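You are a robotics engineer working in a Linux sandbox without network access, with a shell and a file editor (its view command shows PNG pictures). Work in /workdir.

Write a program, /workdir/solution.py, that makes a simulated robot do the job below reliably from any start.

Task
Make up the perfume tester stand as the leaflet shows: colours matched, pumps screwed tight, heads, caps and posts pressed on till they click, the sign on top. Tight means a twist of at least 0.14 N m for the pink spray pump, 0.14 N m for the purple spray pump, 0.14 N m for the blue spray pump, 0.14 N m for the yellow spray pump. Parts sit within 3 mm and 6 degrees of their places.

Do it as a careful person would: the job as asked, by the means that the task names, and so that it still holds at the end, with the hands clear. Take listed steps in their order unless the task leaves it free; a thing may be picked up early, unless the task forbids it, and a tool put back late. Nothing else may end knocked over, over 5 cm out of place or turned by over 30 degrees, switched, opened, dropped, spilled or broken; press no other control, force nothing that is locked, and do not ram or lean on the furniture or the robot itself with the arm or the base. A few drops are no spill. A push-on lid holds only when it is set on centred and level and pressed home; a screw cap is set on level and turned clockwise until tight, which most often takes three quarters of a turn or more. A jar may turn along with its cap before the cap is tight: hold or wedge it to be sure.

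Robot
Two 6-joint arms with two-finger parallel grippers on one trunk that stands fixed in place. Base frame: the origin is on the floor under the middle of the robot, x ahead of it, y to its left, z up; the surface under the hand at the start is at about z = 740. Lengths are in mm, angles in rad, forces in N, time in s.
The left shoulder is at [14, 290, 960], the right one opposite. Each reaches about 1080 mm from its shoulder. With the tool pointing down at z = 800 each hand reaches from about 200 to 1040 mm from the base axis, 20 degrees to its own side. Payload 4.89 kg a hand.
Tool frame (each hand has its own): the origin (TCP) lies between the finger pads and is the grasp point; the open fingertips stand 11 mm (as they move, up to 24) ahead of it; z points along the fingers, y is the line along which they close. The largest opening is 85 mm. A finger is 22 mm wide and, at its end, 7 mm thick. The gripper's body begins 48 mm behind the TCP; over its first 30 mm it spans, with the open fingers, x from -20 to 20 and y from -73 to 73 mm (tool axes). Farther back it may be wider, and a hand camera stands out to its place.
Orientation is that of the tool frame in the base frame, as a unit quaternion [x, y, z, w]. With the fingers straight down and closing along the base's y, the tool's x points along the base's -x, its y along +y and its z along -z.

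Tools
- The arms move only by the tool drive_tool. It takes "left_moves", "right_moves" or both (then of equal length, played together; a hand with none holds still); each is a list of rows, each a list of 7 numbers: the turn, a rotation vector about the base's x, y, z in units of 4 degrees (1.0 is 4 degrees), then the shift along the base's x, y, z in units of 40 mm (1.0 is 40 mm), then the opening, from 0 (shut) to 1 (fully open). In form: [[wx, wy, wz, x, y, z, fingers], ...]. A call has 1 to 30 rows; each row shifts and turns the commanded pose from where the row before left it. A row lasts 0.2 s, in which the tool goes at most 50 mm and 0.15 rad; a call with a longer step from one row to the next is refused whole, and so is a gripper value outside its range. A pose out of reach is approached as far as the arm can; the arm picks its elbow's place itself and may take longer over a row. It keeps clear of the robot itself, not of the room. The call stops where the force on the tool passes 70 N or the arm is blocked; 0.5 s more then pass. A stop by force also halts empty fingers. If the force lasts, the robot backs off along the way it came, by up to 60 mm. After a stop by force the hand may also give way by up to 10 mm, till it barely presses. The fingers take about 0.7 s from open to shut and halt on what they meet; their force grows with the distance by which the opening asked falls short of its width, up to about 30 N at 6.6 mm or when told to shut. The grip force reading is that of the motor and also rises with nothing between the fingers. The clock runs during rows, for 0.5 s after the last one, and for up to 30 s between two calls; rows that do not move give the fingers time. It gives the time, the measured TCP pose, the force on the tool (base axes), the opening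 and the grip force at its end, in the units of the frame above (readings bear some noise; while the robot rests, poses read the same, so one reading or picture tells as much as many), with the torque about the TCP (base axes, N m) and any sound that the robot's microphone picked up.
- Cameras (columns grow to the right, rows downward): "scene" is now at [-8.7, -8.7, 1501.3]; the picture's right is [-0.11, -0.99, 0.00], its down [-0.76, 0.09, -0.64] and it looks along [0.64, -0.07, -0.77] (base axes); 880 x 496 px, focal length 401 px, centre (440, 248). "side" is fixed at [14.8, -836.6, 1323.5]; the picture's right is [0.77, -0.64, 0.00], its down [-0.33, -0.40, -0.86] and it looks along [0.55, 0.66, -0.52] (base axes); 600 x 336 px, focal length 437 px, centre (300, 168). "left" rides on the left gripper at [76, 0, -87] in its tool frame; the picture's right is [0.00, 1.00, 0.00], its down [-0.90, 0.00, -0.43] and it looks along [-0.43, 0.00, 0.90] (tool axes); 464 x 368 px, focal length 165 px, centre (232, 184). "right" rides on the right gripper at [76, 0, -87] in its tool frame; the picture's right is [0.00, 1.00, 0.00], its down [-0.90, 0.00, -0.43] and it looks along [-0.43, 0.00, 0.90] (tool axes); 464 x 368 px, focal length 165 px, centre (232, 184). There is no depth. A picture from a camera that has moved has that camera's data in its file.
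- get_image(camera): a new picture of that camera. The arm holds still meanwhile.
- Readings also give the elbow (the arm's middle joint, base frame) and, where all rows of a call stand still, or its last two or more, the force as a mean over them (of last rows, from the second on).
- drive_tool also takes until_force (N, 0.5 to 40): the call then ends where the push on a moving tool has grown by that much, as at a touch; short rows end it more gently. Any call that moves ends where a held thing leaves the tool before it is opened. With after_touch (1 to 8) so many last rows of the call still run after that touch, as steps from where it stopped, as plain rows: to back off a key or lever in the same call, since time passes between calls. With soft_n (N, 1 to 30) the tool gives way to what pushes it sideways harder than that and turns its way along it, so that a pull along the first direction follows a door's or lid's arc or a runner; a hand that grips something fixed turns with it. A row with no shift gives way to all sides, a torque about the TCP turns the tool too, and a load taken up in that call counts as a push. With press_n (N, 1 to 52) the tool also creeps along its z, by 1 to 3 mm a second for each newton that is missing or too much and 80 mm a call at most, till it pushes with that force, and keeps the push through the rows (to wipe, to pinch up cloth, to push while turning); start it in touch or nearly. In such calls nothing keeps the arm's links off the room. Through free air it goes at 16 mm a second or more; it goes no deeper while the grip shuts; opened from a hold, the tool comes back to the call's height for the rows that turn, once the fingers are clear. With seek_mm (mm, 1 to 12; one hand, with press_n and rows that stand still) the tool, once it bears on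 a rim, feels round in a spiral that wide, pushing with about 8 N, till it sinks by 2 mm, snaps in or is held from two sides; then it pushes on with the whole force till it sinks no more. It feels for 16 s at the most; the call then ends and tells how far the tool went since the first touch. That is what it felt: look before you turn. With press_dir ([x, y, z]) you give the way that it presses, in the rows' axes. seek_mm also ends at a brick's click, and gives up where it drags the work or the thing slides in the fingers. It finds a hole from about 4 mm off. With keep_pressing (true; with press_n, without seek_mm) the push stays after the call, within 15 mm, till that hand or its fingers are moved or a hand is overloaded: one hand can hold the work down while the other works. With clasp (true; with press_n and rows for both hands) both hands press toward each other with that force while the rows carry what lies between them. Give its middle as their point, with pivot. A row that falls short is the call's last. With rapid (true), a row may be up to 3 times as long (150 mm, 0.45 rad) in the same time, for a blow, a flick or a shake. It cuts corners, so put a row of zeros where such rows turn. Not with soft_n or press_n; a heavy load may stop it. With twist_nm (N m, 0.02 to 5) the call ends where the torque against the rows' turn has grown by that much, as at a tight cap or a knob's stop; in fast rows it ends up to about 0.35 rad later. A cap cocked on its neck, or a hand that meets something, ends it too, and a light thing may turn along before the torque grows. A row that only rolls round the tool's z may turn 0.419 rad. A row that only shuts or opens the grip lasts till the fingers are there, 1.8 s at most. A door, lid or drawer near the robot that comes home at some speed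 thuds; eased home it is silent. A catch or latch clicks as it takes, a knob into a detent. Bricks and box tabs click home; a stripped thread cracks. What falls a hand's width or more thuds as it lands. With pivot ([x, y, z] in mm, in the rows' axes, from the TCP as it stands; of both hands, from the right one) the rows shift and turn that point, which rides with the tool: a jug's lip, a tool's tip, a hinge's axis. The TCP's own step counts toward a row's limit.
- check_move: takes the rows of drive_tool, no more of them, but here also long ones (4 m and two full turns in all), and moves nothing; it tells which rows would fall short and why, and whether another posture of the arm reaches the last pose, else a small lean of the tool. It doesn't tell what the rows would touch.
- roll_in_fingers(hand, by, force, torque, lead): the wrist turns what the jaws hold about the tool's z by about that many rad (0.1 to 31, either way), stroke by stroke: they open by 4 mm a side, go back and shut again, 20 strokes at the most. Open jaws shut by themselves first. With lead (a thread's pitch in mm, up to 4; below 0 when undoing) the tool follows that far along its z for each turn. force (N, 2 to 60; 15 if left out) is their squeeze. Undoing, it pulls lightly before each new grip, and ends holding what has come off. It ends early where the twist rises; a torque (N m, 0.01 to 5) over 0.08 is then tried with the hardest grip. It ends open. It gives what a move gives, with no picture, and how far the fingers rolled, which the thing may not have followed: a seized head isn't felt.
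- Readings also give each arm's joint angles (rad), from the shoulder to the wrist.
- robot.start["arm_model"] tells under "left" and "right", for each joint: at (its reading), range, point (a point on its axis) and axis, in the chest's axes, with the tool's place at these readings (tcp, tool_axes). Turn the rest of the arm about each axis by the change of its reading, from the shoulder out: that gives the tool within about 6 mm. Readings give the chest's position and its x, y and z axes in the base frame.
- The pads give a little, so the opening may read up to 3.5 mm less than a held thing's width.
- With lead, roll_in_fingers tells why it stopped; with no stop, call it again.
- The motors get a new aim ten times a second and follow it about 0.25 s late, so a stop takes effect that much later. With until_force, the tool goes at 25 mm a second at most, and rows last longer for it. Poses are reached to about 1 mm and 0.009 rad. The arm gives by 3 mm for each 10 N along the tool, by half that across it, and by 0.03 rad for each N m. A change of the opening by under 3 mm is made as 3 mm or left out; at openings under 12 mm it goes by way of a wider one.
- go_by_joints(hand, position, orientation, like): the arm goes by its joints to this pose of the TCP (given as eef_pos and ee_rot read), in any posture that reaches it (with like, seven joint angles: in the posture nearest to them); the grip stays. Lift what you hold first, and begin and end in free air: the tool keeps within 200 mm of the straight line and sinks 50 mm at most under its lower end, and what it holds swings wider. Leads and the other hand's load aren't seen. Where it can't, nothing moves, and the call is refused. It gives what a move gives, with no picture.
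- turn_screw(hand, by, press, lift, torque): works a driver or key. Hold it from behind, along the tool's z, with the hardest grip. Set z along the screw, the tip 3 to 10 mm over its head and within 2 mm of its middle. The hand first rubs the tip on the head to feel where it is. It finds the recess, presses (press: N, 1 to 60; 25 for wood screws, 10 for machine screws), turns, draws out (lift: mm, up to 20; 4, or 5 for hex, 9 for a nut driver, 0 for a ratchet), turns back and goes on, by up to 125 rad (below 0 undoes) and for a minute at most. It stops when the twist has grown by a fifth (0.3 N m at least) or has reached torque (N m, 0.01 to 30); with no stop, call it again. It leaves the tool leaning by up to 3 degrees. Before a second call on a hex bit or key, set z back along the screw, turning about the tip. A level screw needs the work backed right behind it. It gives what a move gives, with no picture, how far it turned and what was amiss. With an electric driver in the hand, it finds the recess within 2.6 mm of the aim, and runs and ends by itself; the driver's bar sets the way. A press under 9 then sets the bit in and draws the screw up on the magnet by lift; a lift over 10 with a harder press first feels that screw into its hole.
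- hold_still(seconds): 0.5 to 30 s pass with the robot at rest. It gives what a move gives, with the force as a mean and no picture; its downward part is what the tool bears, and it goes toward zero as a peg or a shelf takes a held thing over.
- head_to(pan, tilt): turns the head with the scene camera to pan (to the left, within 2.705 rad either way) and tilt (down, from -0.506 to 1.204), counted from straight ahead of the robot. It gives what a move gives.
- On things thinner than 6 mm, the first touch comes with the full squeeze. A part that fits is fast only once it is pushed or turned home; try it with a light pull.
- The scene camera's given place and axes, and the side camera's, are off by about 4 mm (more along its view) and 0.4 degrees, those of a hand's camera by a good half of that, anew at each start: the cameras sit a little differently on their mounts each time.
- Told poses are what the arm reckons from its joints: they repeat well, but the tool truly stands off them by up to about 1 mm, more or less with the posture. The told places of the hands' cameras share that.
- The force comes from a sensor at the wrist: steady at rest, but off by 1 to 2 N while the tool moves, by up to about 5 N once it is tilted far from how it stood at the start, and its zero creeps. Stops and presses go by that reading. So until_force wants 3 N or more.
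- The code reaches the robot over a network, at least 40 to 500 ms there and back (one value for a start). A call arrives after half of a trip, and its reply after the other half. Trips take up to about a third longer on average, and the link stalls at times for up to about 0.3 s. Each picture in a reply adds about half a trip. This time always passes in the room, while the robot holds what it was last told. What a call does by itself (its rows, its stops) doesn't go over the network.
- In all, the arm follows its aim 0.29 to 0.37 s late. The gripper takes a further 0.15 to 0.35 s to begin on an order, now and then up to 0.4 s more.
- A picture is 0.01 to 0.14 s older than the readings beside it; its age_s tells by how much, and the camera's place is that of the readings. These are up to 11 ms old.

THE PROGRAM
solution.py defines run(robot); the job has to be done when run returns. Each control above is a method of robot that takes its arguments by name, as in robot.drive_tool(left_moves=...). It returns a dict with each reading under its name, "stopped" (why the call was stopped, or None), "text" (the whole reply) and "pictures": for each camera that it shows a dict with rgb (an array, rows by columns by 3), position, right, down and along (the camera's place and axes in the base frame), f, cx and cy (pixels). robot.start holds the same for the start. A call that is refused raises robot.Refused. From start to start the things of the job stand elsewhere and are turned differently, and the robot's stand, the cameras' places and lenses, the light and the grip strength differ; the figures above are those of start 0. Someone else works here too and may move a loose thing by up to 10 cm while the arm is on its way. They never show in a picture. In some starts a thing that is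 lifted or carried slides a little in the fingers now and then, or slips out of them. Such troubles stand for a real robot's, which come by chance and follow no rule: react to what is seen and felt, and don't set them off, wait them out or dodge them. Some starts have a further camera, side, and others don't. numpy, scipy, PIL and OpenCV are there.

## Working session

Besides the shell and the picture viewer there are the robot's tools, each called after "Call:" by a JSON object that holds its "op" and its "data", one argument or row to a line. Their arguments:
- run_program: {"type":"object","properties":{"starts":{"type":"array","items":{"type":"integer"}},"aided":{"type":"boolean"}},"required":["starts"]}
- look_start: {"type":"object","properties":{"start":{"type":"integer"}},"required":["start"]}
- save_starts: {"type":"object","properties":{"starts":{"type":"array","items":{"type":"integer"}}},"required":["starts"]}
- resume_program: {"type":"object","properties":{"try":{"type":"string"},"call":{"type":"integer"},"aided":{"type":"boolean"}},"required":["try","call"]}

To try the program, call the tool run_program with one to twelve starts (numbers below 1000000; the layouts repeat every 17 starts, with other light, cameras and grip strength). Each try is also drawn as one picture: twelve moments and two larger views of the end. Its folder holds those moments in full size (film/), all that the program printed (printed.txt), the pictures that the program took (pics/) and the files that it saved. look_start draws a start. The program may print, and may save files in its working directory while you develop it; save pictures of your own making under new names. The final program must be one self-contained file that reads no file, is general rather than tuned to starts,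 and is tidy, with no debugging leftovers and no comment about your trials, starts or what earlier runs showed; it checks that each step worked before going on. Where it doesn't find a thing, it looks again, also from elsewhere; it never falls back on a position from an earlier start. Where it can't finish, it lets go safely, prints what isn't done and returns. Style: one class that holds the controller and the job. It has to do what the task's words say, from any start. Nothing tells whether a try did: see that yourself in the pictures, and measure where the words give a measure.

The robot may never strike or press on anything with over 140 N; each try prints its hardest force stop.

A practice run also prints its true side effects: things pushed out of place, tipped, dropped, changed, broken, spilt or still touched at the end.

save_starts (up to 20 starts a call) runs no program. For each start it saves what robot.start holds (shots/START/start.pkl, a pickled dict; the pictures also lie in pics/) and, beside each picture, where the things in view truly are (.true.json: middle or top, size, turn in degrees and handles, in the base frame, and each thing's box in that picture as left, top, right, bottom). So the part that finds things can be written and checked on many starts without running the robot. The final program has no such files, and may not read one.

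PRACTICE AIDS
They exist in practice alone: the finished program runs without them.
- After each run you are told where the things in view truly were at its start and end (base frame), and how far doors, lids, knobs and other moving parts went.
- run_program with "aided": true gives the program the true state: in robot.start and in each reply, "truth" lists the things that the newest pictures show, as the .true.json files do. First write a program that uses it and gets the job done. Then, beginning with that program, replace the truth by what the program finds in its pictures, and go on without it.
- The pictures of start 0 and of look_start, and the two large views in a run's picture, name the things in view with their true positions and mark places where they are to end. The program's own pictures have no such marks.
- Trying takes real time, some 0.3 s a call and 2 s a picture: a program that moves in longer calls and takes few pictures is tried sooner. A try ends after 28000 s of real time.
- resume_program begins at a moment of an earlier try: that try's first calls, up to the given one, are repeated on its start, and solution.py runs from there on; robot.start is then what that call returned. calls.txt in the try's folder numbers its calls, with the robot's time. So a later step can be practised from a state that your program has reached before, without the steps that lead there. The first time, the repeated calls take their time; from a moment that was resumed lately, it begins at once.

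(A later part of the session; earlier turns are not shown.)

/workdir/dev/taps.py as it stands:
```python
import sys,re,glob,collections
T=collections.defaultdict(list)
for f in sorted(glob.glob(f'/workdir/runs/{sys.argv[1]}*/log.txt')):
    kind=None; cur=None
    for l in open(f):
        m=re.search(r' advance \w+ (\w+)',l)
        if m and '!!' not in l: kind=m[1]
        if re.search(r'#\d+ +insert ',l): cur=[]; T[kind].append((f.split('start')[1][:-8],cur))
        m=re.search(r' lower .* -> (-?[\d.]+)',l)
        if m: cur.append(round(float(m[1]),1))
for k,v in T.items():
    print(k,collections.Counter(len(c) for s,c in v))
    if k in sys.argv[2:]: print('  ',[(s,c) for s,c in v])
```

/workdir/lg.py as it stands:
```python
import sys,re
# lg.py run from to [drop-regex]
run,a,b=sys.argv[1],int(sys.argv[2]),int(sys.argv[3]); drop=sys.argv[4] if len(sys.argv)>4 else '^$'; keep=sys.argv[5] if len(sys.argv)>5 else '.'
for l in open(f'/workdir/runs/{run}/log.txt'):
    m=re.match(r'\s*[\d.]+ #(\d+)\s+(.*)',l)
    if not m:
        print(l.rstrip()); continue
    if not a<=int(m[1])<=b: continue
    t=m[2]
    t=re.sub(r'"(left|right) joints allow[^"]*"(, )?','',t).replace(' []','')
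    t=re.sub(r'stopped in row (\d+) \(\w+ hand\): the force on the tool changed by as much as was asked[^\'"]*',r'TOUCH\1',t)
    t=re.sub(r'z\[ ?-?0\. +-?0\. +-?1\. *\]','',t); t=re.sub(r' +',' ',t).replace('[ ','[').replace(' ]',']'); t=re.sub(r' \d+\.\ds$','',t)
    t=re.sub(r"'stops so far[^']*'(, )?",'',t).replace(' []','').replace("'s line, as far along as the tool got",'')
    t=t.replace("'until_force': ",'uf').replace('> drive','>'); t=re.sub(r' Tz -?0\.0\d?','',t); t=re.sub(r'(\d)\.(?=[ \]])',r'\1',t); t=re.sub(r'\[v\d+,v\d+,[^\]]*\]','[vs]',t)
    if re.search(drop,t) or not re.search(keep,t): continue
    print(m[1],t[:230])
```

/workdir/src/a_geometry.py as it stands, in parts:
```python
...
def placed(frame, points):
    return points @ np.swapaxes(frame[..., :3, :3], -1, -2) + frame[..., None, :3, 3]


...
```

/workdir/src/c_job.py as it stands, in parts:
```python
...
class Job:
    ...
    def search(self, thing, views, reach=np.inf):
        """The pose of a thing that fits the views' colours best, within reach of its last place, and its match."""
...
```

```bash
cd /workdir && n=$(grep "doesn't go in" runs/017_start36/log.txt | head -1 | sed 's/.*#\([0-9]*\).*/\1/'); python lg.py 017_start36 $((n-24)) $((n+50)) 'search|the stand \[' | cut -c1-200
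```

```text
191 > l 3 [544.4, 31.4, 799.4] F [0.3, -0.8, -0.2] w 3.6 38.4
191 set_down left
192 > l 11 [609.0, 269.0, 827.7] F [-0.4, -0.8, -0.2] w 3.6 38.4
193 look 59
193 best_fit blue pump [v59] sup 0.91 col 0.39 d[0.05 0.11 -0.2] r[0.01 -0 0.01]
194 > l 1 {uf4} [609.1, 268.7, 818.5] F [-0.4, -0.8, -0.1] w 3.6 38.4
195 > l 9 {uf4} [609.1, 268.6, 777.7] F [0.1, -0.9, 0.2] w 3.6 38.2
196 > l 15 {uf4} [609.1, 268.6, 767.8] F [-0.1, -1.0, 1.0] w 3.6 38.4 ["TOUCH10"]
196 release left
197 > l 2 [609.0, 268.6, 767.8] F [-0.7, -1.1, 0.4] w 12.7 0.0
198 > l 4 [610.4, 271.2, 812.6] F [-0.1, -0.8, 0.0] w 12.7 0.1
198 advance blue pump plan(blue pump left cost=4.9 w=29.4 lean=-45 at=[581.6 221.73 766.94]z[0.33 0.57 -0.75]y-119.9)
198 fetch plan(blue pump left cost=4.9 w=29.4 lean=-45 at=[581.6 221.73 766.94]z[0.33 0.57 -0.75]y-119.9)
199 > l 11 [548.9, 164.3, 841.4] F [-0.5, 1.3, 1.2] w 38.0 0.0
200 look 60
200 best_fit blue pump [v60] sup 0.76 col 0.71 d[-1.27 -2.86 -0] r[0 -0 -0.01]
200 sight blue pump left -> True
201 > l 2 {uf5} [550.2, 167.0, 834.3] F [-0.3, 1.5, 1.6] w 38.0 0.0
202 > l 14 {uf5} [569.7, 202.5, 789.2] F [-0.9, 1.6, 1.2] Tz -0.11 w 38.0 0.1
203 look 61
203 best_fit blue pump [v61] sup 0.77 col 0.84 d[0.44 -0.12 -0] r[0 0 -0.18]
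203 sight blue pump left -> True
204 > l 2 {uf5} [572.4, 204.5, 785.7] F [-0.2, 1.1, 2.0] w 38.0 0.0
205 > l 6 {uf5} [579.1, 215.9, 770.3] F [-1.0, 1.2, 1.2] Tz -0.1 w 38.0 0.1
206 > l 4 {uf5} [580.4, 219.5, 766.8] F [-0.5, 1.2, 1.4] w 38.0 0.0
207 > l 2 [580.5, 219.4, 766.8] F [-0.4, 1.6, 1.8] w 27.9 43.0
208 look 62
208 best_fit blue pump [v62] sup 0.71 col 0.83 d[-0.05 0.23 0.01] r[0 -0 -0]
209 > l 3 [580.1, 219.6, 796.6] F [-0.2, 2.1, 0.7] w 27.9 42.5
209 insert left [638.17 -84.96 820]y-15.1
210 > l 24 [627.2, -83.4, 939.0] F [-0.5, -1.6, 4.4] Tz 0.18 w 27.9 43.1
211 look 63
211 best_fit blue pump [v63] sup 0.67 col 0.21 d[-0.02 -0.24 0.45] r[-0.13 0.06 -0]
211 below blue bottle sup 0.91
211 sight_seat blue pump [0.81 0.48 0]
212 > l 2 [627.4, -82.1, 928.7] F [-0.5, -1.5, 4.1] Tz 0.16 w 27.9 42.8
213 look 64
213 best_fit blue pump [v64] sup 0.70 col 0.21 d[-0.01 -0.03 0.17] r[-0.1 0.04 -0]
213 below blue bottle sup 0.91
213 sight_seat blue pump [0.88 0.52 0]
214 > l 2 {uf4} [627.5, -82.4, 924.7] F [-0.2, -1.7, 4.2] Tz 0.19 w 27.9 42.6
215 > l 17 {uf4} [627.7, -82.3, 918.7] F [0.1, -1.5, 4.7] Tz 0.16 w 27.9 42.4 ["TOUCH4"]
215 lower left [638.06 -84.39 820]y-15.1 -> 70.50
215 !! insert RuntimeError("it doesn't go in")
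215 !! advance RuntimeError("it doesn't go in")
215 recover 
216 > l 3 [627.7, -82.3, 918.7] F [0.1, -1.1, 4.4] Tz 0.12 w 27.9 42.9
216 advance blue pump None
216 insert left [637.18 -84.92 820]y-15.1
217 > l 4 [626.6, -81.5, 937.9] F [-0.4, -1.3, 4.4] Tz 0.15 w 27.9 42.9
218 look 65
218 best_fit blue pump [v65] sup 0.66 col 0.21 d[-0 0.03 0.06] r[-0.08 0.03 -0]
218 below blue bottle sup 0.90
218 sight_seat blue pump [0.88 0.45 0]
219 > l 2 [627.7, -81.3, 928.8] F [-0.6, -1.1, 4.2] Tz 0.14 w 27.9 42.5
220 look 66
220 best_fit blue pump [v66] sup 0.72 col 0.21 d[-0.01 0.03 0.01] r[-0.07 0.03 -0]
220 below blue bottle sup 0.89
220 sight_seat blue pump [0.87 0.45 0]
221 > l 2 {uf4} [628.5, -82.7, 924.6] F [-0.2, -1.3, 4.1] Tz 0.15 w 27.9 42.2
222 > l 17 {uf4} [628.5, -82.7, 918.6] F [0.1, -0.6, 5.8] w 27.9 43.0 ["TOUCH4"]
222 lower left [638.22 -84.75 820]y-15.1 -> 70.49
222 !! insert RuntimeError("it doesn't go in")
222 !! advance RuntimeError("it doesn't go in")
222 recover 
223 > l 3 [628.5, -82.7, 918.6] F [0.0, -0.7, 4.7] w 27.9 43.4
223 advance blue pump None
223 set_down left
224 > l 23 [580.9, 220.3, 826.6] F [-0.9, 1.7, 1.5] Tz -0.11 w 27.9 42.8
225 look 67
225 best_fit blue pump [v67] sup 0.71 col 0.81 d[-0.14 0.13 0.04] r[0.01 -0 0.06]
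226 > l 1 {uf4} [581.3, 219.3, 816.7] F [-0.8, 2.2, 1.8] Tz -0.13 w 27.9 43.0
227 > l 8 {uf4} [581.4, 219.2, 776.7] F [-0.5, 1.5, 1.8] w 27.9 42.7
228 > l 15 {uf4} [581.3, 219.5, 766.9] F [0.1, 1.1, 1.9] w 27.9 42.9 ["TOUCH10"]
228 release left
229 > l 2 [581.3, 219.5, 767.0] F [-0.4, 1.6, 1.7] w 36.9 0.1
230 > l 5 [566.5, 194.2, 800.5] F [-0.3, 1.5, 1.3] w 36.9 0.2
230 advance blue pump plan(blue pump left cost=8.5 w=29.4 lean=-60 at=[582.37 222.14 769.1]z[0.22 0.39 -0.89]y-120.2)
230 fetch plan(blue pump left cost=8.5 w=29.4 lean=-60 at=[582.37 222.14 769.1]z[0.22 0.39 -0.89]y-120.2)
231 > l 6 [560.6, 183.4, 858.7] F [-0.7, 0.9, 1.2] w 36.9 0.0
232 look 68
232 best_fit blue pump [v68] sup 0.83 col 0.79 d[2.22 1.14 -0] r[0 -0 0.44]
232 sight blue pump left -> True
233 > l 3 {uf5} [565.6, 187.9, 849.8] F [-1.0, 0.9, 0.8] w 36.9 0.1
234 > l 14 {uf5} [578.1, 211.8, 795.6] F [-0.5, 0.6, 1.1] w 36.9 0.1
235 look 69
235 best_fit blue pump [v69] sup 0.86 col 0.86 d[0.16 0.04 -0] r[0 -0 0.01]
235 sight blue pump left -> True
236 > l 2 {uf5} [579.4, 213.5, 791.8] F [-0.6, 0.9, 1.1] w 36.9 0.0
237 > l 6 {uf5} [584.0, 221.2, 773.6] F [-0.6, 1.2, 0.5] w 36.9 0.1
238 > l 4 {uf5} [585.2, 223.0, 769.5] F [-1.3, 0.9, 1.1] w 36.9 0.1
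239 > l 2 [585.2, 222.9, 769.6] F [-0.5, 0.7, 1.1] w 27.9 41.9
240 look 70
240 best_fit blue pump [v70] sup 0.82 col 0.88 d[-0.1 -0.19 -0.01] r[0 -0 -0.02]
241 > l 3 [585.0, 223.1, 799.1] F [-0.8, 0.7, 0.5] w 27.9 43.0
241 insert left [637.35 -85.2 820]y-0.1
242 > l 26 [623.4, -84.6, 935.9] F [-0.2, -0.1, 5.0] w 27.9 42.6
243 look 71
243 best_fit blue pump [v71] sup 0.78 col 0.06 d[0.03 0.15 -0.72] r[0.06 0.04 0]
243 below blue bottle sup 0.94
243 sight_seat blue pump [0.84 0.65 0]
244 > l 2 [623.5, -84.5, 926.4] F [-0.3, 0.1, 4.6] w 27.9 42.7
245 look 72
245 best_fit blue pump [v72] sup 0.72 col 0.09 d[0.03 0.01 0.17] r[0.02 0.02 0]
245 below blue bottle sup 0.92
245 sight_seat blue pump [1.05 0.6 0]
246 > l 2 {uf4} [623.5, -84.3, 922.4] F [-0.6, -0.1, 5.3] w 27.9 42.6
247 > l 17 {uf4} [623.6, -84.4, 862.0] F [-0.2, -0.5, 5.3] Tz 0.11 w 27.9 43.1
248 > l 9 {uf4} [623.4, -84.4, 855.5] F [-0.4, -0.6, 6.7] w 27.9 42.6 ["TOUCH9"]
248 lower left [637.62 -84.87 820]y-0.2 -> 9.53
248 release left
249 > l 2 [623.4, -84.4, 855.5] F [0.2, -0.8, 5.8] Tz 0.14 w 36.9 0.0
250 > l 5 [584.4, -84.9, 877.4] F [-0.2, -0.8, 4.9] Tz 0.11 w 36.9 0.1
250 screw blue pump
250 from_above blue pump 4 42
251 > l 16 [636.1, -84.8, 902.1] F [-0.6, -1.0, 0.6] w 42.0 0.1
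252 look 73
252 below blue bottle sup 0.90
252 sight_seat blue pump [-0.69 1.16 0]
252 best_fit blue pump [v73] sup 0.75 col -0.09 d[0.22 0.02 7.27] r[0 0 0]
252 inspect blue pump True h 7.27
253 > l 3 [637.6, -83.3, 883.8] F [-0.4, -1.2, 0.6] w 42.0 0.1
254 > l 9 {uf6} [637.3, -83.5, 854.2] F [-0.3, -0.6, 0.3] w 42.0 0.1
255 > l 2 [637.3, -83.4, 854.4] F [0.1, -0.8, 0.8] w 28.9 43.1
256 > roll_ l 0 {'by': 8, 'force': 30, 'torque': 0.2, 'lead': 3} [637.4, -85.2, 850.9] F [-0.2, -0.4, 0.6] w 42.8 0.1 ['fingers rolled: 7.994', 'strokes: 4']
257 > roll_ l 0 {'by': 8, 'force': 30, 'torque': 0.2, 'lead': 3} [637.4, -86.2, 847.3] F [-0.3, -0.8, 0.0] w 43.5 0.0 ['fingers rolled: 7.994', 'strokes: 4']
258 > roll_ l 0 {'by': 8, 'force': 30, 'torque': 0.2, 'lead': 3} [637.2, -86.6, 846.3] F [-0.6, -0.4, -0.2] w 43.5 0.0 ['fingers rolled: 2.601', 'strokes: 3', 'stopped: the twist at the wrist rose to 
259 > l 2 [637.2, -86.6, 846.2] F [-0.4, -0.5, -0.4] w 43.5 0.1
259 release left
260 > l 4 [637.1, -87.0, 890.9] F [-0.4, -0.5, -1.1] w 43.5 0.0
261 look 74
261 below blue bottle sup 0.90
261 sight_seat blue pump [-0.33 -0.46 0]
261 best_fit blue pump [v74] sup 0.69 col 0.16 d[0.15 0.12 -0.48] r[-0 0 -0]
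261 inspect blue pump True h -0.48
261 advance pink pump plan(pink pump left RELAY cost=12.6 w=4.3 lean=-90 at=[550.26 -64.62 769.08]z[0.26 -0.04 -0.97]y80.7)
261 fetch plan(pink pump left RELAY cost=12.6 w=4.3 lean=-90 at=[550.26 -64.62 769.08]z[0.26 -0.04 -0.97]y80.7)
262 > l 24 [524.7, -61.1, 865.7] F [-0.2, -1.1, 1.2] w 12.7 0.2
263 look 75
263 best_fit pink pump [v75] sup 0.87 col 0.71 d[-1.71 -1.97 0] r[0 -0 -0.36]
263 sight pink pump left -> True
264 > l 2 {uf5} [525.7, -63.2, 856.0] F [-0.6, -0.7, 0.7] w 12.7 0.0
265 > l 14 {uf5} [541.3, -65.1, 798.1] F [-0.3, -0.7, 1.2] w 12.7 0.1
```

```bash
cd /workdir && python dev/taps.py 017 cap | grep -A1 "^cap" | tr ')' '\n' | grep ", .*,.*\]" | cut -c1-200
```

```text
, ('25', [1.8]
, ('25', [2.0]
, ('25', [1.8]
, ('27', [2.0]
, ('27', [5.8, 2.3]
, ('27', [1.9]
, ('27', [2.3]
, ('28', [1.8]
, ('28', [2.0]
, ('28', [2.1]
, ('28', [2.4]
, ('29', [1.8]
, ('29', [1.8]
, ('29', [1.6]
, ('29', [2.1]
, ('30', [1.8]
, ('30', [2.2]
, ('30', [5.7, 1.9]
, ('30', [1.9]
, ('32', [2.0]
, ('32', [2.0]
, ('32', [1.9]
, ('32', [1.7]
, ('36', [1.9]
, ('36', [1.6]
, ('36', [1.7]
, ('36', [2.0]
, ('37', [2.1]
, ('37', [6.0, 6.4, 1.7]
, ('37', [5.9, 2.2]
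, ('37', [1.8]
, ('39', [5.5, 6.3, 1.7]
, ('39', [6.7, 6.7, 1.9]
, ('39', [6.0, 8.9, 1.9]
, ('39', [2.1]
, ('40', [2.1]
, ('40', [1.9]
, ('40', [2.0]
, ('40', [1.8]
, ('43', [6.8, 6.0, 6.6, 8.6, 1.8]
, ('43', [6.3, 6.8, 6.6, 6.8, 1.9]
, ('43', [5.5, 5.8, 5.7, 8.2, 5.2, 5.7, 4.5, 6.0, 5.3, 5.7, 4.7, 5.9, 5.9, 8.3, 4.7, 8.8, 5.5, 6.1, 1.1]
, ('43', [2.5]
, ('50', [2.1]
, ('50', [1.9]
, ('50', [2.1]
, ('50', [6.3, 6.4, 1.8]
```

```bash
cd /workdir && cat > dev/t15.py <<'E'
"""where the part finally sat, in the tool frame, relative to first aim / stand-only seat"""
import sys; sys.path[:0]=['/workdir/dev']
from chk import *
kind=sys.argv[2]
def vec(s): return np.array([float(a) for a in re.findall(r'-?\d+\.?\d*(?:e-?\d+)?',s)])
for f in sorted(glob.glob(f'runs/{sys.argv[1]}*/log.txt')):
    run=f.split('/')[1]; L=open(f).read().split('\n'); k=None
    for i,l in enumerate(L):
        m=re.search(r'#\d+ advance (\w+) (\w+)',l)
        if m: k=m[2]; col=m[1]
        if k==kind and re.search(r'#\d+ +insert ',l):
            lows=[]; ch=None; pos=None; first=None; fits=[]
            for q in L[i+1:]:
                if m:=re.search(r'look (\d+)',q): n=int(m[1])
                if m:=re.search(r'sight_seat \w+ \w+ (\[.*\])',q): ch=vec(m[1])
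                if m:=re.search(r'below .* sup (\S+)',q): bs=m[1]
                if m:=re.search(r'> drive \w \d+ (?:\{.*?\} )?(\[[^\]]*\])',q): pos=vec(m[1])
                if m:=re.search(r'lower \w+ (\[[^\]]*\]).*-> (\S+)',q): lows.append((vec(m[1]),float(m[2]),pos))
                if re.search(r' release |!!',q): break
            if not lows: continue
            d=raw(run,n); Rm=d['tool'][:3,:3]; c=placed(d['tool']@d['load'],np.zeros((1,3)))[0]-d['tool'][:3,3]
            T=lambda v:(v*(1,1,0)@Rm)[:2].round(1)
            print(run[9:],col[:4],d['hand'][0],n,'taps',len(lows),'below',T(ch),bs,'load',d['load'][:3,3].round(1),'first at',T(lows[0][2]+c-lows[0][0]),'in at',T(lows[-1][2]+c-lows[0][0]),'home at',T(pos+c-lows[0][0]))
E
OMP_NUM_THREADS=1 python dev/t15.py 017 cap
```

```text
25 pink r 105 taps 1 below [ 0.4 -0.1] 0.63 load [-0.2  0.5 36.4] first at [-0.1  0.4] in at [-0.1  0.4] home at [-0.1  0.4]
25 blue l 111 taps 1 below [-0.  -0.6] 0.70 load [-0.8  0.4 36. ] first at [0.4 0.3] in at [0.4 0.3] home at [0.4 0.3]
25 yell r 117 taps 1 below [-0.4  0.4] 0.60 load [-0.   0.5 35.4] first at [-0.6  0.2] in at [-0.6  0.2] home at [-0.6  0.2]
25 purp r 123 taps 1 below [-0.2 -0.1] 0.68 load [ 0.2  0.6 35.7] first at [-0.2 -0.1] in at [-0.2 -0.1] home at [-0.2 -0.1]
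27 pink r 119 taps 1 below [-0.1 -0. ] 0.68 load [ 0.5 -0.4 35.8] first at [ 0.2 -0.1] in at [ 0.2 -0.1] home at [ 0.2 -0.1]
27 purp r 125 taps 2 below [-0.2 -0.4] 0.67 load [-0.5 -0.5 35. ] first at [-0.6  0. ] in at [ 0.9 -0.2] home at [ 0.9 -0.2]
27 blue r 131 taps 1 below [-0.3 -0. ] 0.73 load [ 0.1 -0.5 35.3] first at [-0.7  0.6] in at [-0.7  0.6] home at [-0.7  0.6]
27 yell r 137 taps 1 below [-0.5  0.6] 0.61 load [-0.3 -0.6 35.9] first at [ 0. -0.] in at [ 0. -0.] home at [ 0. -0.]
28 pink r 126 taps 1 below [-0.2 -0.8] 0.56 load [ 0.4 -0.9 34.9] first at [ 0.  -0.1] in at [ 0.  -0.1] home at [ 0.  -0.1]
28 purp r 132 taps 1 below [-0.   0.4] 0.50 load [ 0.4 -1.2 35.8] first at [0.7 0.3] in at [0.7 0.3] home at [0.7 0.3]
28 blue r 138 taps 1 below [-0.2 -0.1] 0.52 load [ 1.  -0.9 36.5] first at [-0.  -0.2] in at [-0.  -0.2] home at [-0.  -0.2]
28 yell r 144 taps 1 below [-0.3 -0.2] 0.57 load [ 0.  -1.1 35.7] first at [0.  0.2] in at [0.  0.2] home at [0.  0.2]
29 pink r 103 taps 1 below [-0.  -0.6] 0.67 load [ 0.2 -0.9 35.8] first at [ 0.3 -0.1] in at [ 0.3 -0.1] home at [ 0.3 -0.1]
29 purp r 109 taps 1 below [ 0.2 -0.6] 0.63 load [ 0.4 -0.8 35.5] first at [ 0.  -1.1] in at [ 0.  -1.1] home at [ 0.  -1.1]
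29 blue r 115 taps 1 below [0.3 0.2] 0.66 load [ 0.  -0.9 36.2] first at [-0.4 -0.8] in at [-0.4 -0.8] home at [-0.4 -0.8]
29 yell r 121 taps 1 below [-0.4  0.1] 0.65 load [ 0.6 -0.8 36.2] first at [-0.3 -0.9] in at [-0.3 -0.9] home at [-0.3 -0.9]
30 blue r 107 taps 1 below [-0.5 -0.3] 0.67 load [ 1.1  0.5 36. ] first at [-0.4  0.3] in at [-0.4  0.3] home at [-0.4  0.3]
30 yell r 113 taps 1 below [-0.4  0.1] 0.67 load [ 0.4  0.5 35.6] first at [-0. -0.] in at [-0. -0.] home at [-0. -0.]
30 purp r 119 taps 2 below [-0.7 -0.3] 0.59 load [ 0.2  0.4 35.6] first at [-0.6 -0.6] in at [ 0.9 -0. ] home at [ 0.9 -0. ]
30 pink r 125 taps 1 below [0.  0.1] 0.65 load [-7.   0.4 37.2] first at [0.5 1. ] in at [0.5 1. ] home at [0.5 1. ]
32 pink r 112 taps 1 below [0.  0.2] 0.63 load [ 0.4  0.2 36. ] first at [-0.   0.1] in at [-0.   0.1] home at [-0.   0.1]
32 purp r 118 taps 1 below [0.1 0.4] 0.69 load [-0.   0.2 35.3] first at [0.6 0.5] in at [0.6 0.5] home at [0.6 0.5]
32 blue r 124 taps 1 below [-0.1 -0. ] 0.66 load [-0.4  0.2 36.3] first at [0.2 0.2] in at [0.2 0.2] home at [0.2 0.2]
32 yell r 130 taps 1 below [ 0.2 -0.4] 0.68 load [ 1.7  0.1 36.1] first at [ 0.1 -0.4] in at [ 0.1 -0.4] home at [ 0.1 -0.4]
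36 pink r 123 taps 1 below [-0.4  0.2] 0.60 load [-0.9  0.7 35.9] first at [-0.1  0.1] in at [-0.1  0.1] home at [-0.1  0.1]
36 purp r 129 taps 1 below [-0.7  0.3] 0.73 load [-1.3  0.7 36.1] first at [-0.3 -0.1] in at [-0.3 -0.1] home at [-0.3 -0.1]
36 blue r 135 taps 1 below [-0.2  0.8] 0.63 load [-1.9  0.9 35.6] first at [-0.2 -0. ] in at [-0.2 -0. ] home at [-0.2 -0. ]
36 yell r 141 taps 1 below [-0.2  0.8] 0.65 load [-0.2  0.8 35.6] first at [ 0.4 -0.4] in at [ 0.4 -0.4] home at [ 0.4 -0.4]
37 pink r 109 taps 1 below [-1.  -0.3] 0.69 load [ 0.3 -0.9 35.4] first at [ 0.5 -0.3] in at [ 0.5 -0.3] home at [ 0.5 -0.3]
37 blue r 117 taps 3 below [-0.1 -0.5] 0.67 load [ 0.7 -0.8 35.7] first at [-0.2 -0.2] in at [-1.7 -0.2] home at [-1.7 -0.2]
37 yell r 123 taps 2 below [-0.6 -0.5] 0.60 load [-0.4 -0.9 35.8] first at [ 0. -0.] in at [ 1.2 -0.4] home at [ 1.2 -0.4]
37 purp r 129 taps 1 below [-0.  -0.1] 0.65 load [-0.1 -0.9 36.2] first at [-0.8  0.6] in at [-0.8  0.6] home at [-0.8  0.6]
39 pink r 103 taps 3 below [-0.2 -0.4] 0.68 load [-0.4 -0.3 35.6] first at [-0.2 -0.4] in at [-1.6 -0.4] home at [-1.6 -0.4]
39 purp r 109 taps 3 below [-0.2 -0.7] 0.62 load [-0.7 -0.5 36.2] first at [ 0.1 -0.3] in at [-1.5  0.7] home at [-1.5  0.7]
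39 blue r 115 taps 3 below [-0.  0.] 0.66 load [ 0.2 -0.5 35.5] first at [-0.   0.1] in at [-1.4 -0.3] home at [-1.4 -0.3]
39 yell r 121 taps 1 below [-0.9 -0.1] 0.55 load [-0.1 -0.4 35.7] first at [-0.3 -0.2] in at [-0.3 -0.2] home at [-0.3 -0.2]
40 pink r 103 taps 1 below [-0.5  0.4] 0.58 load [-0.1  0.7 35.3] first at [-0.4 -0.1] in at [-0.4 -0.1] home at [-0.4 -0.1]
40 purp r 109 taps 1 below [-0.1 -0.2] 0.44 load [-0.6  0.8 35.6] first at [-0.1  0.3] in at [-0.1  0.3] home at [-0.1  0.3]
40 blue r 115 taps 1 below [-0.1 -0.3] 0.48 load [-0.8  0.8 35.8] first at [-0.   0.6] in at [-0.   0.6] home at [-0.   0.6]
40 yell r 121 taps 1 below [-0.5  0.5] 0.57 load [ 0.4  0.8 35.7] first at [0.3 0.5] in at [0.3 0.5] home at [0.3 0.5]
43 pink r 103 taps 5 below [-0.1 -0.4] 0.62 load [ 0.7  1.2 35.9] first at [ 0.1 -0.7] in at [0.7 1.3] home at [0.7 1.3]
43 purp r 109 taps 5 below [-0.2 -0.1] 0.55 load [-0.7  1.3 35.6] first at [0.3 0.1] in at [0.2 0.7] home at [0.2 0.7]
43 blue r 115 taps 19 below [0.1 0.2] 0.61 load [-7.1  1.4 37.7] first at [-0.2 -0.3] in at [-1.   1.7] home at [-1.   1.7]
43 yell r 121 taps 1 below [-0.3 -0.2] 0.72 load [-4.5  1.2 37.4] first at [-0.   1.1] in at [-0.   1.1] home at [-0.   1.1]
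50 blue r 110 taps 1 below [0.1 0.4] 0.71 load [-0.9 -1.3 35.7] first at [-0.7 -0.4] in at [-0.7 -0.4] home at [-0.7 -0.4]
50 yell r 116 taps 1 below [-0.3  0.8] 0.62 load [-0.1 -1.3 35.8] first at [-0. -0.] in at [-0. -0.] home at [-0. -0.]
50 pink r 122 taps 1 below [-0.5 -0.1] 0.58 load [ 1.4 -1.2 35.7] first at [ 0.1 -0. ] in at [ 0.1 -0. ] home at [ 0.1 -0. ]
50 purp r 128 taps 3 below [ 0. -1.] 0.68 load [ 6.5 -1.2 37. ] first at [0.4 0.4] in at [-1.8 -0.3] home at [-1.8 -0.3]
```

```bash
cd /workdir && for s in 28 36 43; do n=$(grep "advance the sign" runs/017_start$s/log.txt | head -1 | sed 's/.*#\([0-9]*\).*/\1/'); python lg.py 017_start$s $((n+11)) 9999 'search' | cut -c1-170 | head -48; echo; done; grep -h "inspect the sign\|inspect .* bottle" runs/017*/log.txt | awk '{printf "%s:%s%s ", $5, $8, substr($6,1,1)}'; python dev/taps.py 017 bottle | head -2 | grep -o "\[[-0-9.]*\]" | tr -d '\n'
```

```text
649 > r 2 [827.2, -85.5, 788.4] F [-0.1, 1.1, 0.7] w 17.9 36.3
650 look 160
650 best_fit the sign [v160] sup 0.85 col 0.50 d[0.19 -0.28 -0.01] r[-0.01 -0 -0.26]
651 > r 3 [826.9, -84.8, 817.9] F [-0.5, 1.6, -1.7] w 17.9 36.2
651 insert right [629.61 -97.42 885.3]y99.1
652 > r 12 [633.3, -125.5, 988.9] F [-0.5, 1.3, -1.8] w 17.9 35.8
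653 look 161
653 best_fit the sign [v161] sup 0.57 col -0.01 d[0.37 0.02 -0.05] r[-0.03 0.03 -0.05]
653 best_fit the stand [v161] sup 0.65 col 0.29 d[-2.42 0.54 0] r[0 -0 -0.05]
653 sight_seat the sign [0 0 0]
654 > r 2 [630.5, -124.7, 979.0] F [-0.2, 1.0, -1.2] w 17.9 36.0
655 look 162
655 best_fit the sign [v162] sup 0.59 col 0.05 d[0.05 -0.01 -0.02] r[-0 0 -0.02]
655 best_fit the stand [v162] sup 0.64 col 0.30 d[-0.19 0.33 0] r[0 -0 0]
655 sight_seat the sign [0 0 0]
656 > r 2 {uf4} [630.5, -124.9, 975.8] F [-0.1, 1.3, -1.2] w 17.9 36.4
657 > r 5 {uf6} [630.4, -124.3, 960.1] F [0.8, 1.5, -1.0] Tz -0.18 w 17.9 35.8
658 > r 27 {uf6} [630.3, -123.4, 954.1] F [1.0, 1.6, -1.6] w 17.9 35.7 ["TOUCH9"]
658 lower right [626.99 -96.51 885.3]y99.1 -> 20.16
659 > r 1 [630.9, -123.6, 965.2] F [1.4, 2.2, -3.5] Tz -0.26 w 17.9 35.8
660 > r 3 {uf4} [630.5, -124.7, 962.1] F [1.4, 4.0, -0.4] Tz -0.3 w 17.9 35.9
661 > r 28 {uf6} [630.4, -124.2, 954.9] F [1.0, 4.7, -2.1] Tz -0.25 w 17.9 35.6 ["TOUCH9"]
661 lower right [627.18 -97.69 885.3]y99.1 -> 21.16
662 > r 1 [629.2, -124.7, 964.0] F [0.5, 4.4, -2.9] Tz -0.23 w 17.9 36.0
663 > r 3 {uf4} [629.9, -123.9, 961.2] F [0.7, 0.8, -2.0] Tz -0.11 w 17.9 35.6
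664 > r 28 {uf6} [630.7, -123.8, 951.0] F [2.1, 1.0, -2.0] w 17.9 36.0 ["TOUCH12"]
664 lower right [626.81 -95.32 885.3]y99.1 -> 17.22
665 > r 1 [629.8, -123.7, 964.6] F [0.7, 1.2, -2.7] Tz -0.19 w 17.9 35.6
666 > r 3 {uf4} [630.9, -124.6, 961.1] F [-0.7, 3.1, -1.3] w 17.9 35.3
667 > r 27 {uf6} [631.6, -125.7, 936.5] F [-0.6, 1.0, 1.0] w 17.9 34.7 ["TOUCH24"]
667 lower right [628.12 -96.94 885.3]y99.1 -> 3.04
667 release right
668 > r 2 [631.5, -125.6, 936.4] F [-0.9, 0.9, -0.1] w 27.3 0.0
669 > r 4 [631.1, -124.3, 981.6] F [-0.6, 0.9, -0.7] w 27.3 0.0
670 look 163
670 best_fit the stand [v163] sup 0.64 col 0.37 d[-0.67 -1.29 -0] r[-0 -0 0.21]
670 sight_seat the sign [0 0 0]
670 best_fit the sign [v163] sup 0.67 col 0.17 d[0.04 -0.02 -0.04] r[0 0 0.44]
670 inspect the sign True h -0.04
670 park left
671 > l 4 [329.9, 599.1, 1078.6] F [0.7, -1.2, -0.4] w 16.9 0.1
671 park right
672 > r 20 [329.6, -600.7, 1080.3] F [0.0, 1.8, -0.3] w 27.3 0.1
672 END real 2427 cpu 176

635 look 157
635 best_fit the sign [v157] sup 0.87 col 0.77 d[0.41 -0.07 0.04] r[-0.01 0 0.1]
636 > r 3 [820.0, -29.1, 817.4] F [-1.0, 0.4, -2.3] w 18.1 42.1
636 insert right [709.86 -49.87 885.3]y89.8
637 > r 26 [709.8, -78.4, 987.1] F [-1.3, 0.4, -1.0] w 18.1 42.8
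638 look 158
638 best_fit the sign [v158] sup 0.61 col 0.20 d[0.21 -0.03 -0.04] r[-0.04 0.02 -0.07]
638 best_fit the stand [v158] sup 0.67 col 0.26 d[0.38 0.05 -0] r[0 -0 -0.01]
638 sight_seat the sign [0 0 0]
639 > r 2 [711.0, -78.4, 977.0] F [-0.7, -0.1, -1.4] w 18.1 43.0
640 look 159
640 best_fit the sign [v159] sup 0.61 col 0.20 d[0.17 -0.01 -0.01] r[-0.05 0.01 -0.13]
640 best_fit the stand [v159] sup 0.78 col 0.26 d[0.28 0.18 0] r[-0 0 0.04]
640 sight_seat the sign [0 0 0]
641 > r 3 {uf4} [711.1, -77.3, 973.5] F [-1.1, 0.2, -1.4] w 18.1 42.5
642 > r 5 {uf6} [710.9, -76.8, 958.7] F [-1.4, 2.5, -1.6] w 18.1 42.5
643 > r 27 {uf6} [710.7, -78.1, 935.0] F [-1.7, 0.0, 1.0] w 18.1 42.6 ["TOUCH25"]
643 lower right [710.53 -49.61 885.3]y89.9 -> 3.14
643 release right
644 > r 2 [710.7, -77.9, 935.1] F [-1.1, 0.2, -0.1] w 27.2 0.0
645 > r 4 [710.7, -77.8, 979.6] F [-0.7, 0.2, -0.8] w 27.2 0.1
646 look 160
646 best_fit the stand [v160] sup 0.75 col 0.30 d[-0.19 -0 -0] r[0 -0 -0.02]
646 sight_seat the sign [0 0 0]
646 best_fit the sign [v160] sup 0.87 col 0.26 d[0.77 -0.09 -0.25] r[-0 0 0.08]
646 inspect the sign True h -0.25
646 park left
647 > l 4 [330.1, 599.1, 1078.7] F [-0.2, -1.2, 0.0] w 16.3 0.0
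647 park right
648 > r 19 [329.8, -601.0, 1078.8] F [-0.7, 0.9, -0.3] w 27.2 0.0
648 END real 2304 cpu 158

629 look 137
629 best_fit the sign [v137] sup 0.88 col 0.36 d[-0.05 0.2 0.04] r[-0.05 -0.01 0.07]
630 > r 3 [661.6, -109.7, 817.0] F [-0.6, -0.8, -1.2] w 18.1 37.5
630 insert right [520.44 -125.75 885.3]y79.1
631 > r 13 [515.7, -153.4, 988.0] F [-0.6, -0.4, -1.0] w 18.1 38.0
632 look 138
632 best_fit the sign [v138] sup 0.66 col 0.36 d[-0.06 -0.05 -0.05] r[0.01 -0.01 -0.02]
632 best_fit the stand [v138] sup 0.69 col 0.16 d[0.96 0.5 0] r[-0 0 -0.01]
632 sight_seat the sign [0 0 0]
633 > r 2 [517.3, -152.7, 977.9] F [-0.2, -0.9, -1.0] w 18.1 37.9
634 look 139
634 best_fit the sign [v139] sup 0.64 col 0.34 d[0 -0.05 -0.04] r[0.01 -0 -0]
634 best_fit the stand [v139] sup 0.67 col 0.22 d[0.14 -0.19 -0] r[-0 -0 -0.03]
634 sight_seat the sign [0 0 0]
635 > r 2 {uf4} [517.2, -154.0, 974.0] F [-0.3, -0.7, -1.3] w 18.1 38.0
636 > r 5 {uf6} [517.6, -153.0, 959.8] F [-0.3, -0.9, -0.8] w 18.1 37.5
637 > r 27 {uf6} [517.3, -152.8, 955.1] F [-1.8, 0.0, -0.3] w 18.1 37.9 ["TOUCH9"]
637 lower right [521.53 -125.47 885.3]y79.1 -> 22.20
638 > r 1 [517.5, -153.0, 963.6] F [-0.4, -0.5, -1.5] w 18.1 37.8
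639 > r 3 {uf4} [517.1, -154.1, 959.3] F [-0.3, -0.9, -1.1] w 18.1 37.7
640 > r 27 {uf6} [516.6, -153.8, 954.5] F [-1.4, -0.4, 0.5] w 18.1 37.6 ["TOUCH8"]
640 lower right [521.31 -126.65 885.3]y79.1 -> 21.60
641 > r 1 [517.5, -154.3, 963.7] F [-0.5, -0.9, -0.9] w 18.1 37.8
642 > r 3 {uf4} [518.2, -152.3, 960.0] F [-0.4, -0.9, -0.9] w 18.1 37.3
643 > r 27 {uf6} [517.6, -152.0, 955.4] F [-1.2, -0.9, 1.1] w 18.1 37.8 ["TOUCH8"]
643 lower right [521.76 -124.29 885.3]y79.1 -> 22.50
644 > r 1 [517.4, -152.2, 963.6] F [0.1, -0.9, -1.4] w 18.1 37.8
645 > r 3 {uf4} [518.4, -153.6, 959.7] F [-0.4, -0.6, -1.0] w 18.1 37.9
646 > r 27 {uf6} [518.6, -153.7, 956.1] F [-0.5, -0.2, 1.0] w 18.1 38.1 ["TOUCH7"]
646 lower right [522.44 -126.25 885.3]y79.1 -> 23.24
647 > r 1 [518.5, -153.8, 964.6] F [-0.1, -0.9, -1.5] w 18.1 38.0
648 > r 3 {uf4} [516.4, -153.4, 959.6] F [-0.4, -0.7, -1.1] w 18.1 37.8
649 > r 27 {uf6} [516.0, -153.4, 932.3] F [-0.7, 0.1, 1.2] w 18.1 37.8 ["TOUCH27"]
649 lower right [520.4 -125.86 885.3]y79.1 -> -0.68
649 release right
650 > r 2 [516.0, -153.4, 932.3] F [-0.3, 0.1, 0.9] w 27.3 0.2
651 > r 4 [516.3, -153.6, 977.0] F [-0.3, -0.5, -0.2] w 27.3 0.1
652 look 140
652 best_fit the stand [v140] sup 0.68 col 0.27 d[-0.04 0.28 0] r[0 -0 -0.01]
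652 sight_seat the sign [0 0 0]
652 best_fit the sign [v140] sup 0.80 col 0.26 d[0.28 -0.12 -0.2] r[0 0 -0.02]
652 inspect the sign True h -0.20
652 park left
653 > l 4 [330.7, 600.2, 1078.6] F [0.8, -1.0, -0.3] w 16.8 0.0
653 park right
654 > r 17 [329.8, -600.6, 1079.7] F [0.0, -0.2, 0.1] w 27.3 0.0
654 END real 2235 cpu 110

bottle:-0.52T bottle:0.14T bottle:-0.02T bottle:0.09T sign:-0.07T bottle:0.50T bottle:-0.49T bottle:-0.16T bottle:0.42T sign:-0.33T bottle:1.06T bottle:1.39T bottle:-0.46T bottle:0.73T sign:-0.04T bottle:1.21T bottle:1.96T bottle:-0.42T bottle:-0.34T sign:-0.74T bottle:0.32T bottle:0.03T bottle:0.01T bottle:2.67T sign:-0.62T bottle:0.42T bottle:0.48T bottle:0.71T bottle:1.13T sign:-0.21T bottle:1.13T bottle:-0.20T bottle:-0.32T bottle:-0.15T sign:-0.25T bottle:1.05T bottle:0.72T bottle:0.67T bottle:0.04T sign:0.12T bottle:0.47T bottle:0.71T bottle:0.19T bottle:0.85T sign:0.28T bottle:0.64T bottle:1.96T bottle:-0.68T bottle:-0.25T sign:0.37T bottle:-0.52T bottle:-0.36T bottle:-0.12T bottle:-0.29T sign:-0.20T bottle:0.22T bottle:-0.51T bottle:-0.30T bottle:-0.46T sign:-0.53T [-0.1][-0.0][-0.1][-0.2][0.0][0.1][][0.1][0.9][-0.1][-0.2][][-0.5][-0.2][-0.1][-0.0][0.0][0.2][-0.4][-0.2][-0.1][-0.3][-0.1][-0.0][-0.1][-0.2][0.3][-0.3][-0.3][-0.1][-0.2][-0.2][-0.0][0.1][0.0][-0.2][-0.4][0.1][-0.1][-0.0][-0.3][-0.3][-0.6][-0.0][0.1][-0.0][-0.1][-0.1][-0.0][-0.2]
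```

```bash
cd /workdir && for f in runs/*/printed.txt; do grep -H "left the tool\|slipped\|has moved\|isn't found\|missed it\|met something\|in the way" $f | cut -c6-110; done; for s in 27 28; do python lg.py 017_start$s 0 260 'xxx' 'advance|lose|!! adv|examine|thud' | cut -c1-150 | head -16; done
```

```text
005_start0/printed.txt:go grip right [ 610.8 -341.6  774. ] 1 err [ -0.1  -0.7 -10.1] [ 0.    0.23 -0.23]
005_start0/printed.txt:   TEXT ['stopped in row 1 (right hand): the held thing left the tool; the command
008_start0/printed.txt:blue head: the fingers missed it
008_start0/printed.txt:blue head: it has moved
008_start1/printed.txt:purple pump: it has moved
008_start1/printed.txt:yellow pump: it has moved
008_start1/printed.txt:purple head: it has moved
008_start1/printed.txt:purple head: it isn't found
008_start1/printed.txt:purple head: it isn't found
008_start1/printed.txt:yellow head: it has moved
008_start1/printed.txt:yellow head: it has moved
008_start1/printed.txt:yellow cap: it has moved
008_start1/printed.txt:purple cap: it has moved
008_start1/printed.txt:purple cap: it isn't found
008_start1/printed.txt:purple cap: it isn't found
010_start2/printed.txt:blue pump: the fingers met something
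010_start6/printed.txt:yellow head: it isn't found
010_start6/printed.txt:yellow head: it has moved
010_start8/printed.txt:pink bottle: it has slipped out
010_start8/printed.txt:pink bottle: it has moved
010_start8/printed.txt:pink bottle: it has moved
010_start8/printed.txt:pink bottle: it has moved
010_start8/printed.txt:pink bottle: the fingers met something
010_start8/printed.txt:pink bottle: it has moved
010_start8/printed.txt:pink bottle: it has moved
014_start2/printed.txt:yellow pump: stopped in row 7 (right hand): the held thing left the tool; the comm
014_start2/printed.txt:blue pump: stopped in row 10 (left hand): the held thing left the tool; the comman
014_start2/printed.txt:blue pump: the fingers missed it
014_start8/printed.txt:the post: stopped in row 3 (left hand): the held thing left the tool; the commande
015_start13/printed.txt:blue bottle: stopped in row 9 (left hand): the held thing left the tool; the comm
015_start19/printed.txt:yellow pump: it has moved
015_start22/printed.txt:blue pump: it has moved
015_start23/printed.txt:pink cap: it has moved
015_start24/printed.txt:pink head: it has moved
015_start26/printed.txt:the post: it has moved
015_start33/printed.txt:pink bottle: stopped in row 3 (left hand): the held thing left the tool; the comm
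015_start33/printed.txt:yellow pump: it has moved
017_start27/printed.txt:yellow bottle: stopped in row 9 (left hand): the held thing left the tool; the co
017_start28/printed.txt:yellow bottle: stopped in row 8 (left hand): the held thing left the tool; the co
017_start36/printed.txt:pink pump: it has moved
017_start37/printed.txt:purple cap: it has moved
52 advance purple bottle plan(purple bottle left cost=1.7 w=36 lean=-0 at=[515.03 152.23 808.63]y-34.5)
73 advance blue bottle plan(blue bottle right cost=2.0 w=36 lean=-0 at=[388.5 -205.82 808.63]y-63.1)
95 advance yellow bottle plan(yellow bottle left cost=2.0 w=36 lean=-0 at=[515.48 411.96 808.63]y0.2)
108 > l 18 [530.8, 233.2, 919.0] F [0.0, -0.2, 0.0] w 0.0 27.1 ['heard: thud', 'stopped in row 9 (left hand): the held thing left the tool; the comman
108 !! advance RuntimeError('stopped in row 9 (left hand): the held thing left the tool; the commanded pose is now the measured one')
109 lose yellow bottle
111 advance yellow bottle None
128 examine yellow bottle -> True d[2.47 1.78 0] r[0 0 -2.09] [509.22 276.22 758.2]z[0.17 -0.99 -0]y-80.4
128 advance pink bottle plan(pink bottle left cost=3.2 w=36 lean=-15 at=[676.56 131.02 811.13]z[0.05 0.25 -0.97]y78.8)
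149 advance yellow bottle plan(yellow bottle left cost=7.9 w=36 lean=-45 at=[520.85 207.17 766.42]z[-0.12 0.7 -0.71]y-80.4)
170 advance purple pump plan(purple pump right cost=5.4 w=29.4 lean=-45 at=[439.9 -311.6 767.32]z[0.31 -0.64 -0.71]y115.8)
202 advance yellow pump plan(yellow pump right cost=7.4 w=29.4 lean=-60 at=[548.63 -549.34 770.18]z[0.38 -0.32 -0.87]y139.8)
233 advance blue pump plan(blue pump left cost=14.9 w=29.4 lean=-60 at=[721.61 -252.72 770.18]z[0.5 0.02 -0.87]y-177.4)
46 advance blue bottle plan(blue bottle left cost=1.5 w=36 lean=-0 at=[517.5 42.38 808.63]y-49.7)
67 advance purple bottle plan(purple bottle left cost=2.3 w=36 lean=-0 at=[585.07 111.19 808.63]y-82.0)
88 advance yellow bottle plan(yellow bottle left cost=2.4 w=36 lean=-0 at=[828.26 178.27 808.63]y21.3)
100 > l 18 [772.3, 116.8, 919.6] F [0.2, 0.7, -0.3] w 0.0 29.0 ['heard: thud', 'stopped in row 8 (left hand): the held thing left the tool; the comman
100 !! advance RuntimeError('stopped in row 8 (left hand): the held thing left the tool; the commanded pose is now the measured one')
101 lose yellow bottle
103 advance yellow bottle None
121 examine yellow bottle -> True d[0.33 0.33 0] r[0 0 173.59] [791.84 146.75 740]y173.5
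121 advance pink bottle plan(pink bottle right cost=2.9 w=36 lean=-0 at=[591.35 193.5 808.63]y123.3)
143 advance yellow bottle plan(yellow bottle left cost=6.9 w=36 lean=-15 at=[791.23 141.45 811.33]z[0.03 0.26 -0.97]y83.5)
166 advance yellow pump plan(yellow pump right cost=6.1 w=29.4 lean=-60 at=[600.75 -473.69 770.18]z[0.04 0.5 -0.87]y-95.0)
198 advance purple pump plan(purple pump right RELAY cost=6.2 w=29.4 lean=-75 at=[882.43 -552.56 769.08]z[-0.05 0.25 -0.97]y-79.8)
216 advance purple pump plan(purple pump right cost=5.1 w=29.4 lean=-45 at=[518.42 107.68 766.94]z[-0.27 0.6 -0.75]y-65.7)
247 advance pink pump plan(pink pump right RELAY cost=7.7 w=29.4 lean=-105 at=[927.69 -382.83 769.08]z[0.26 0 -0.97]y1.1)
```

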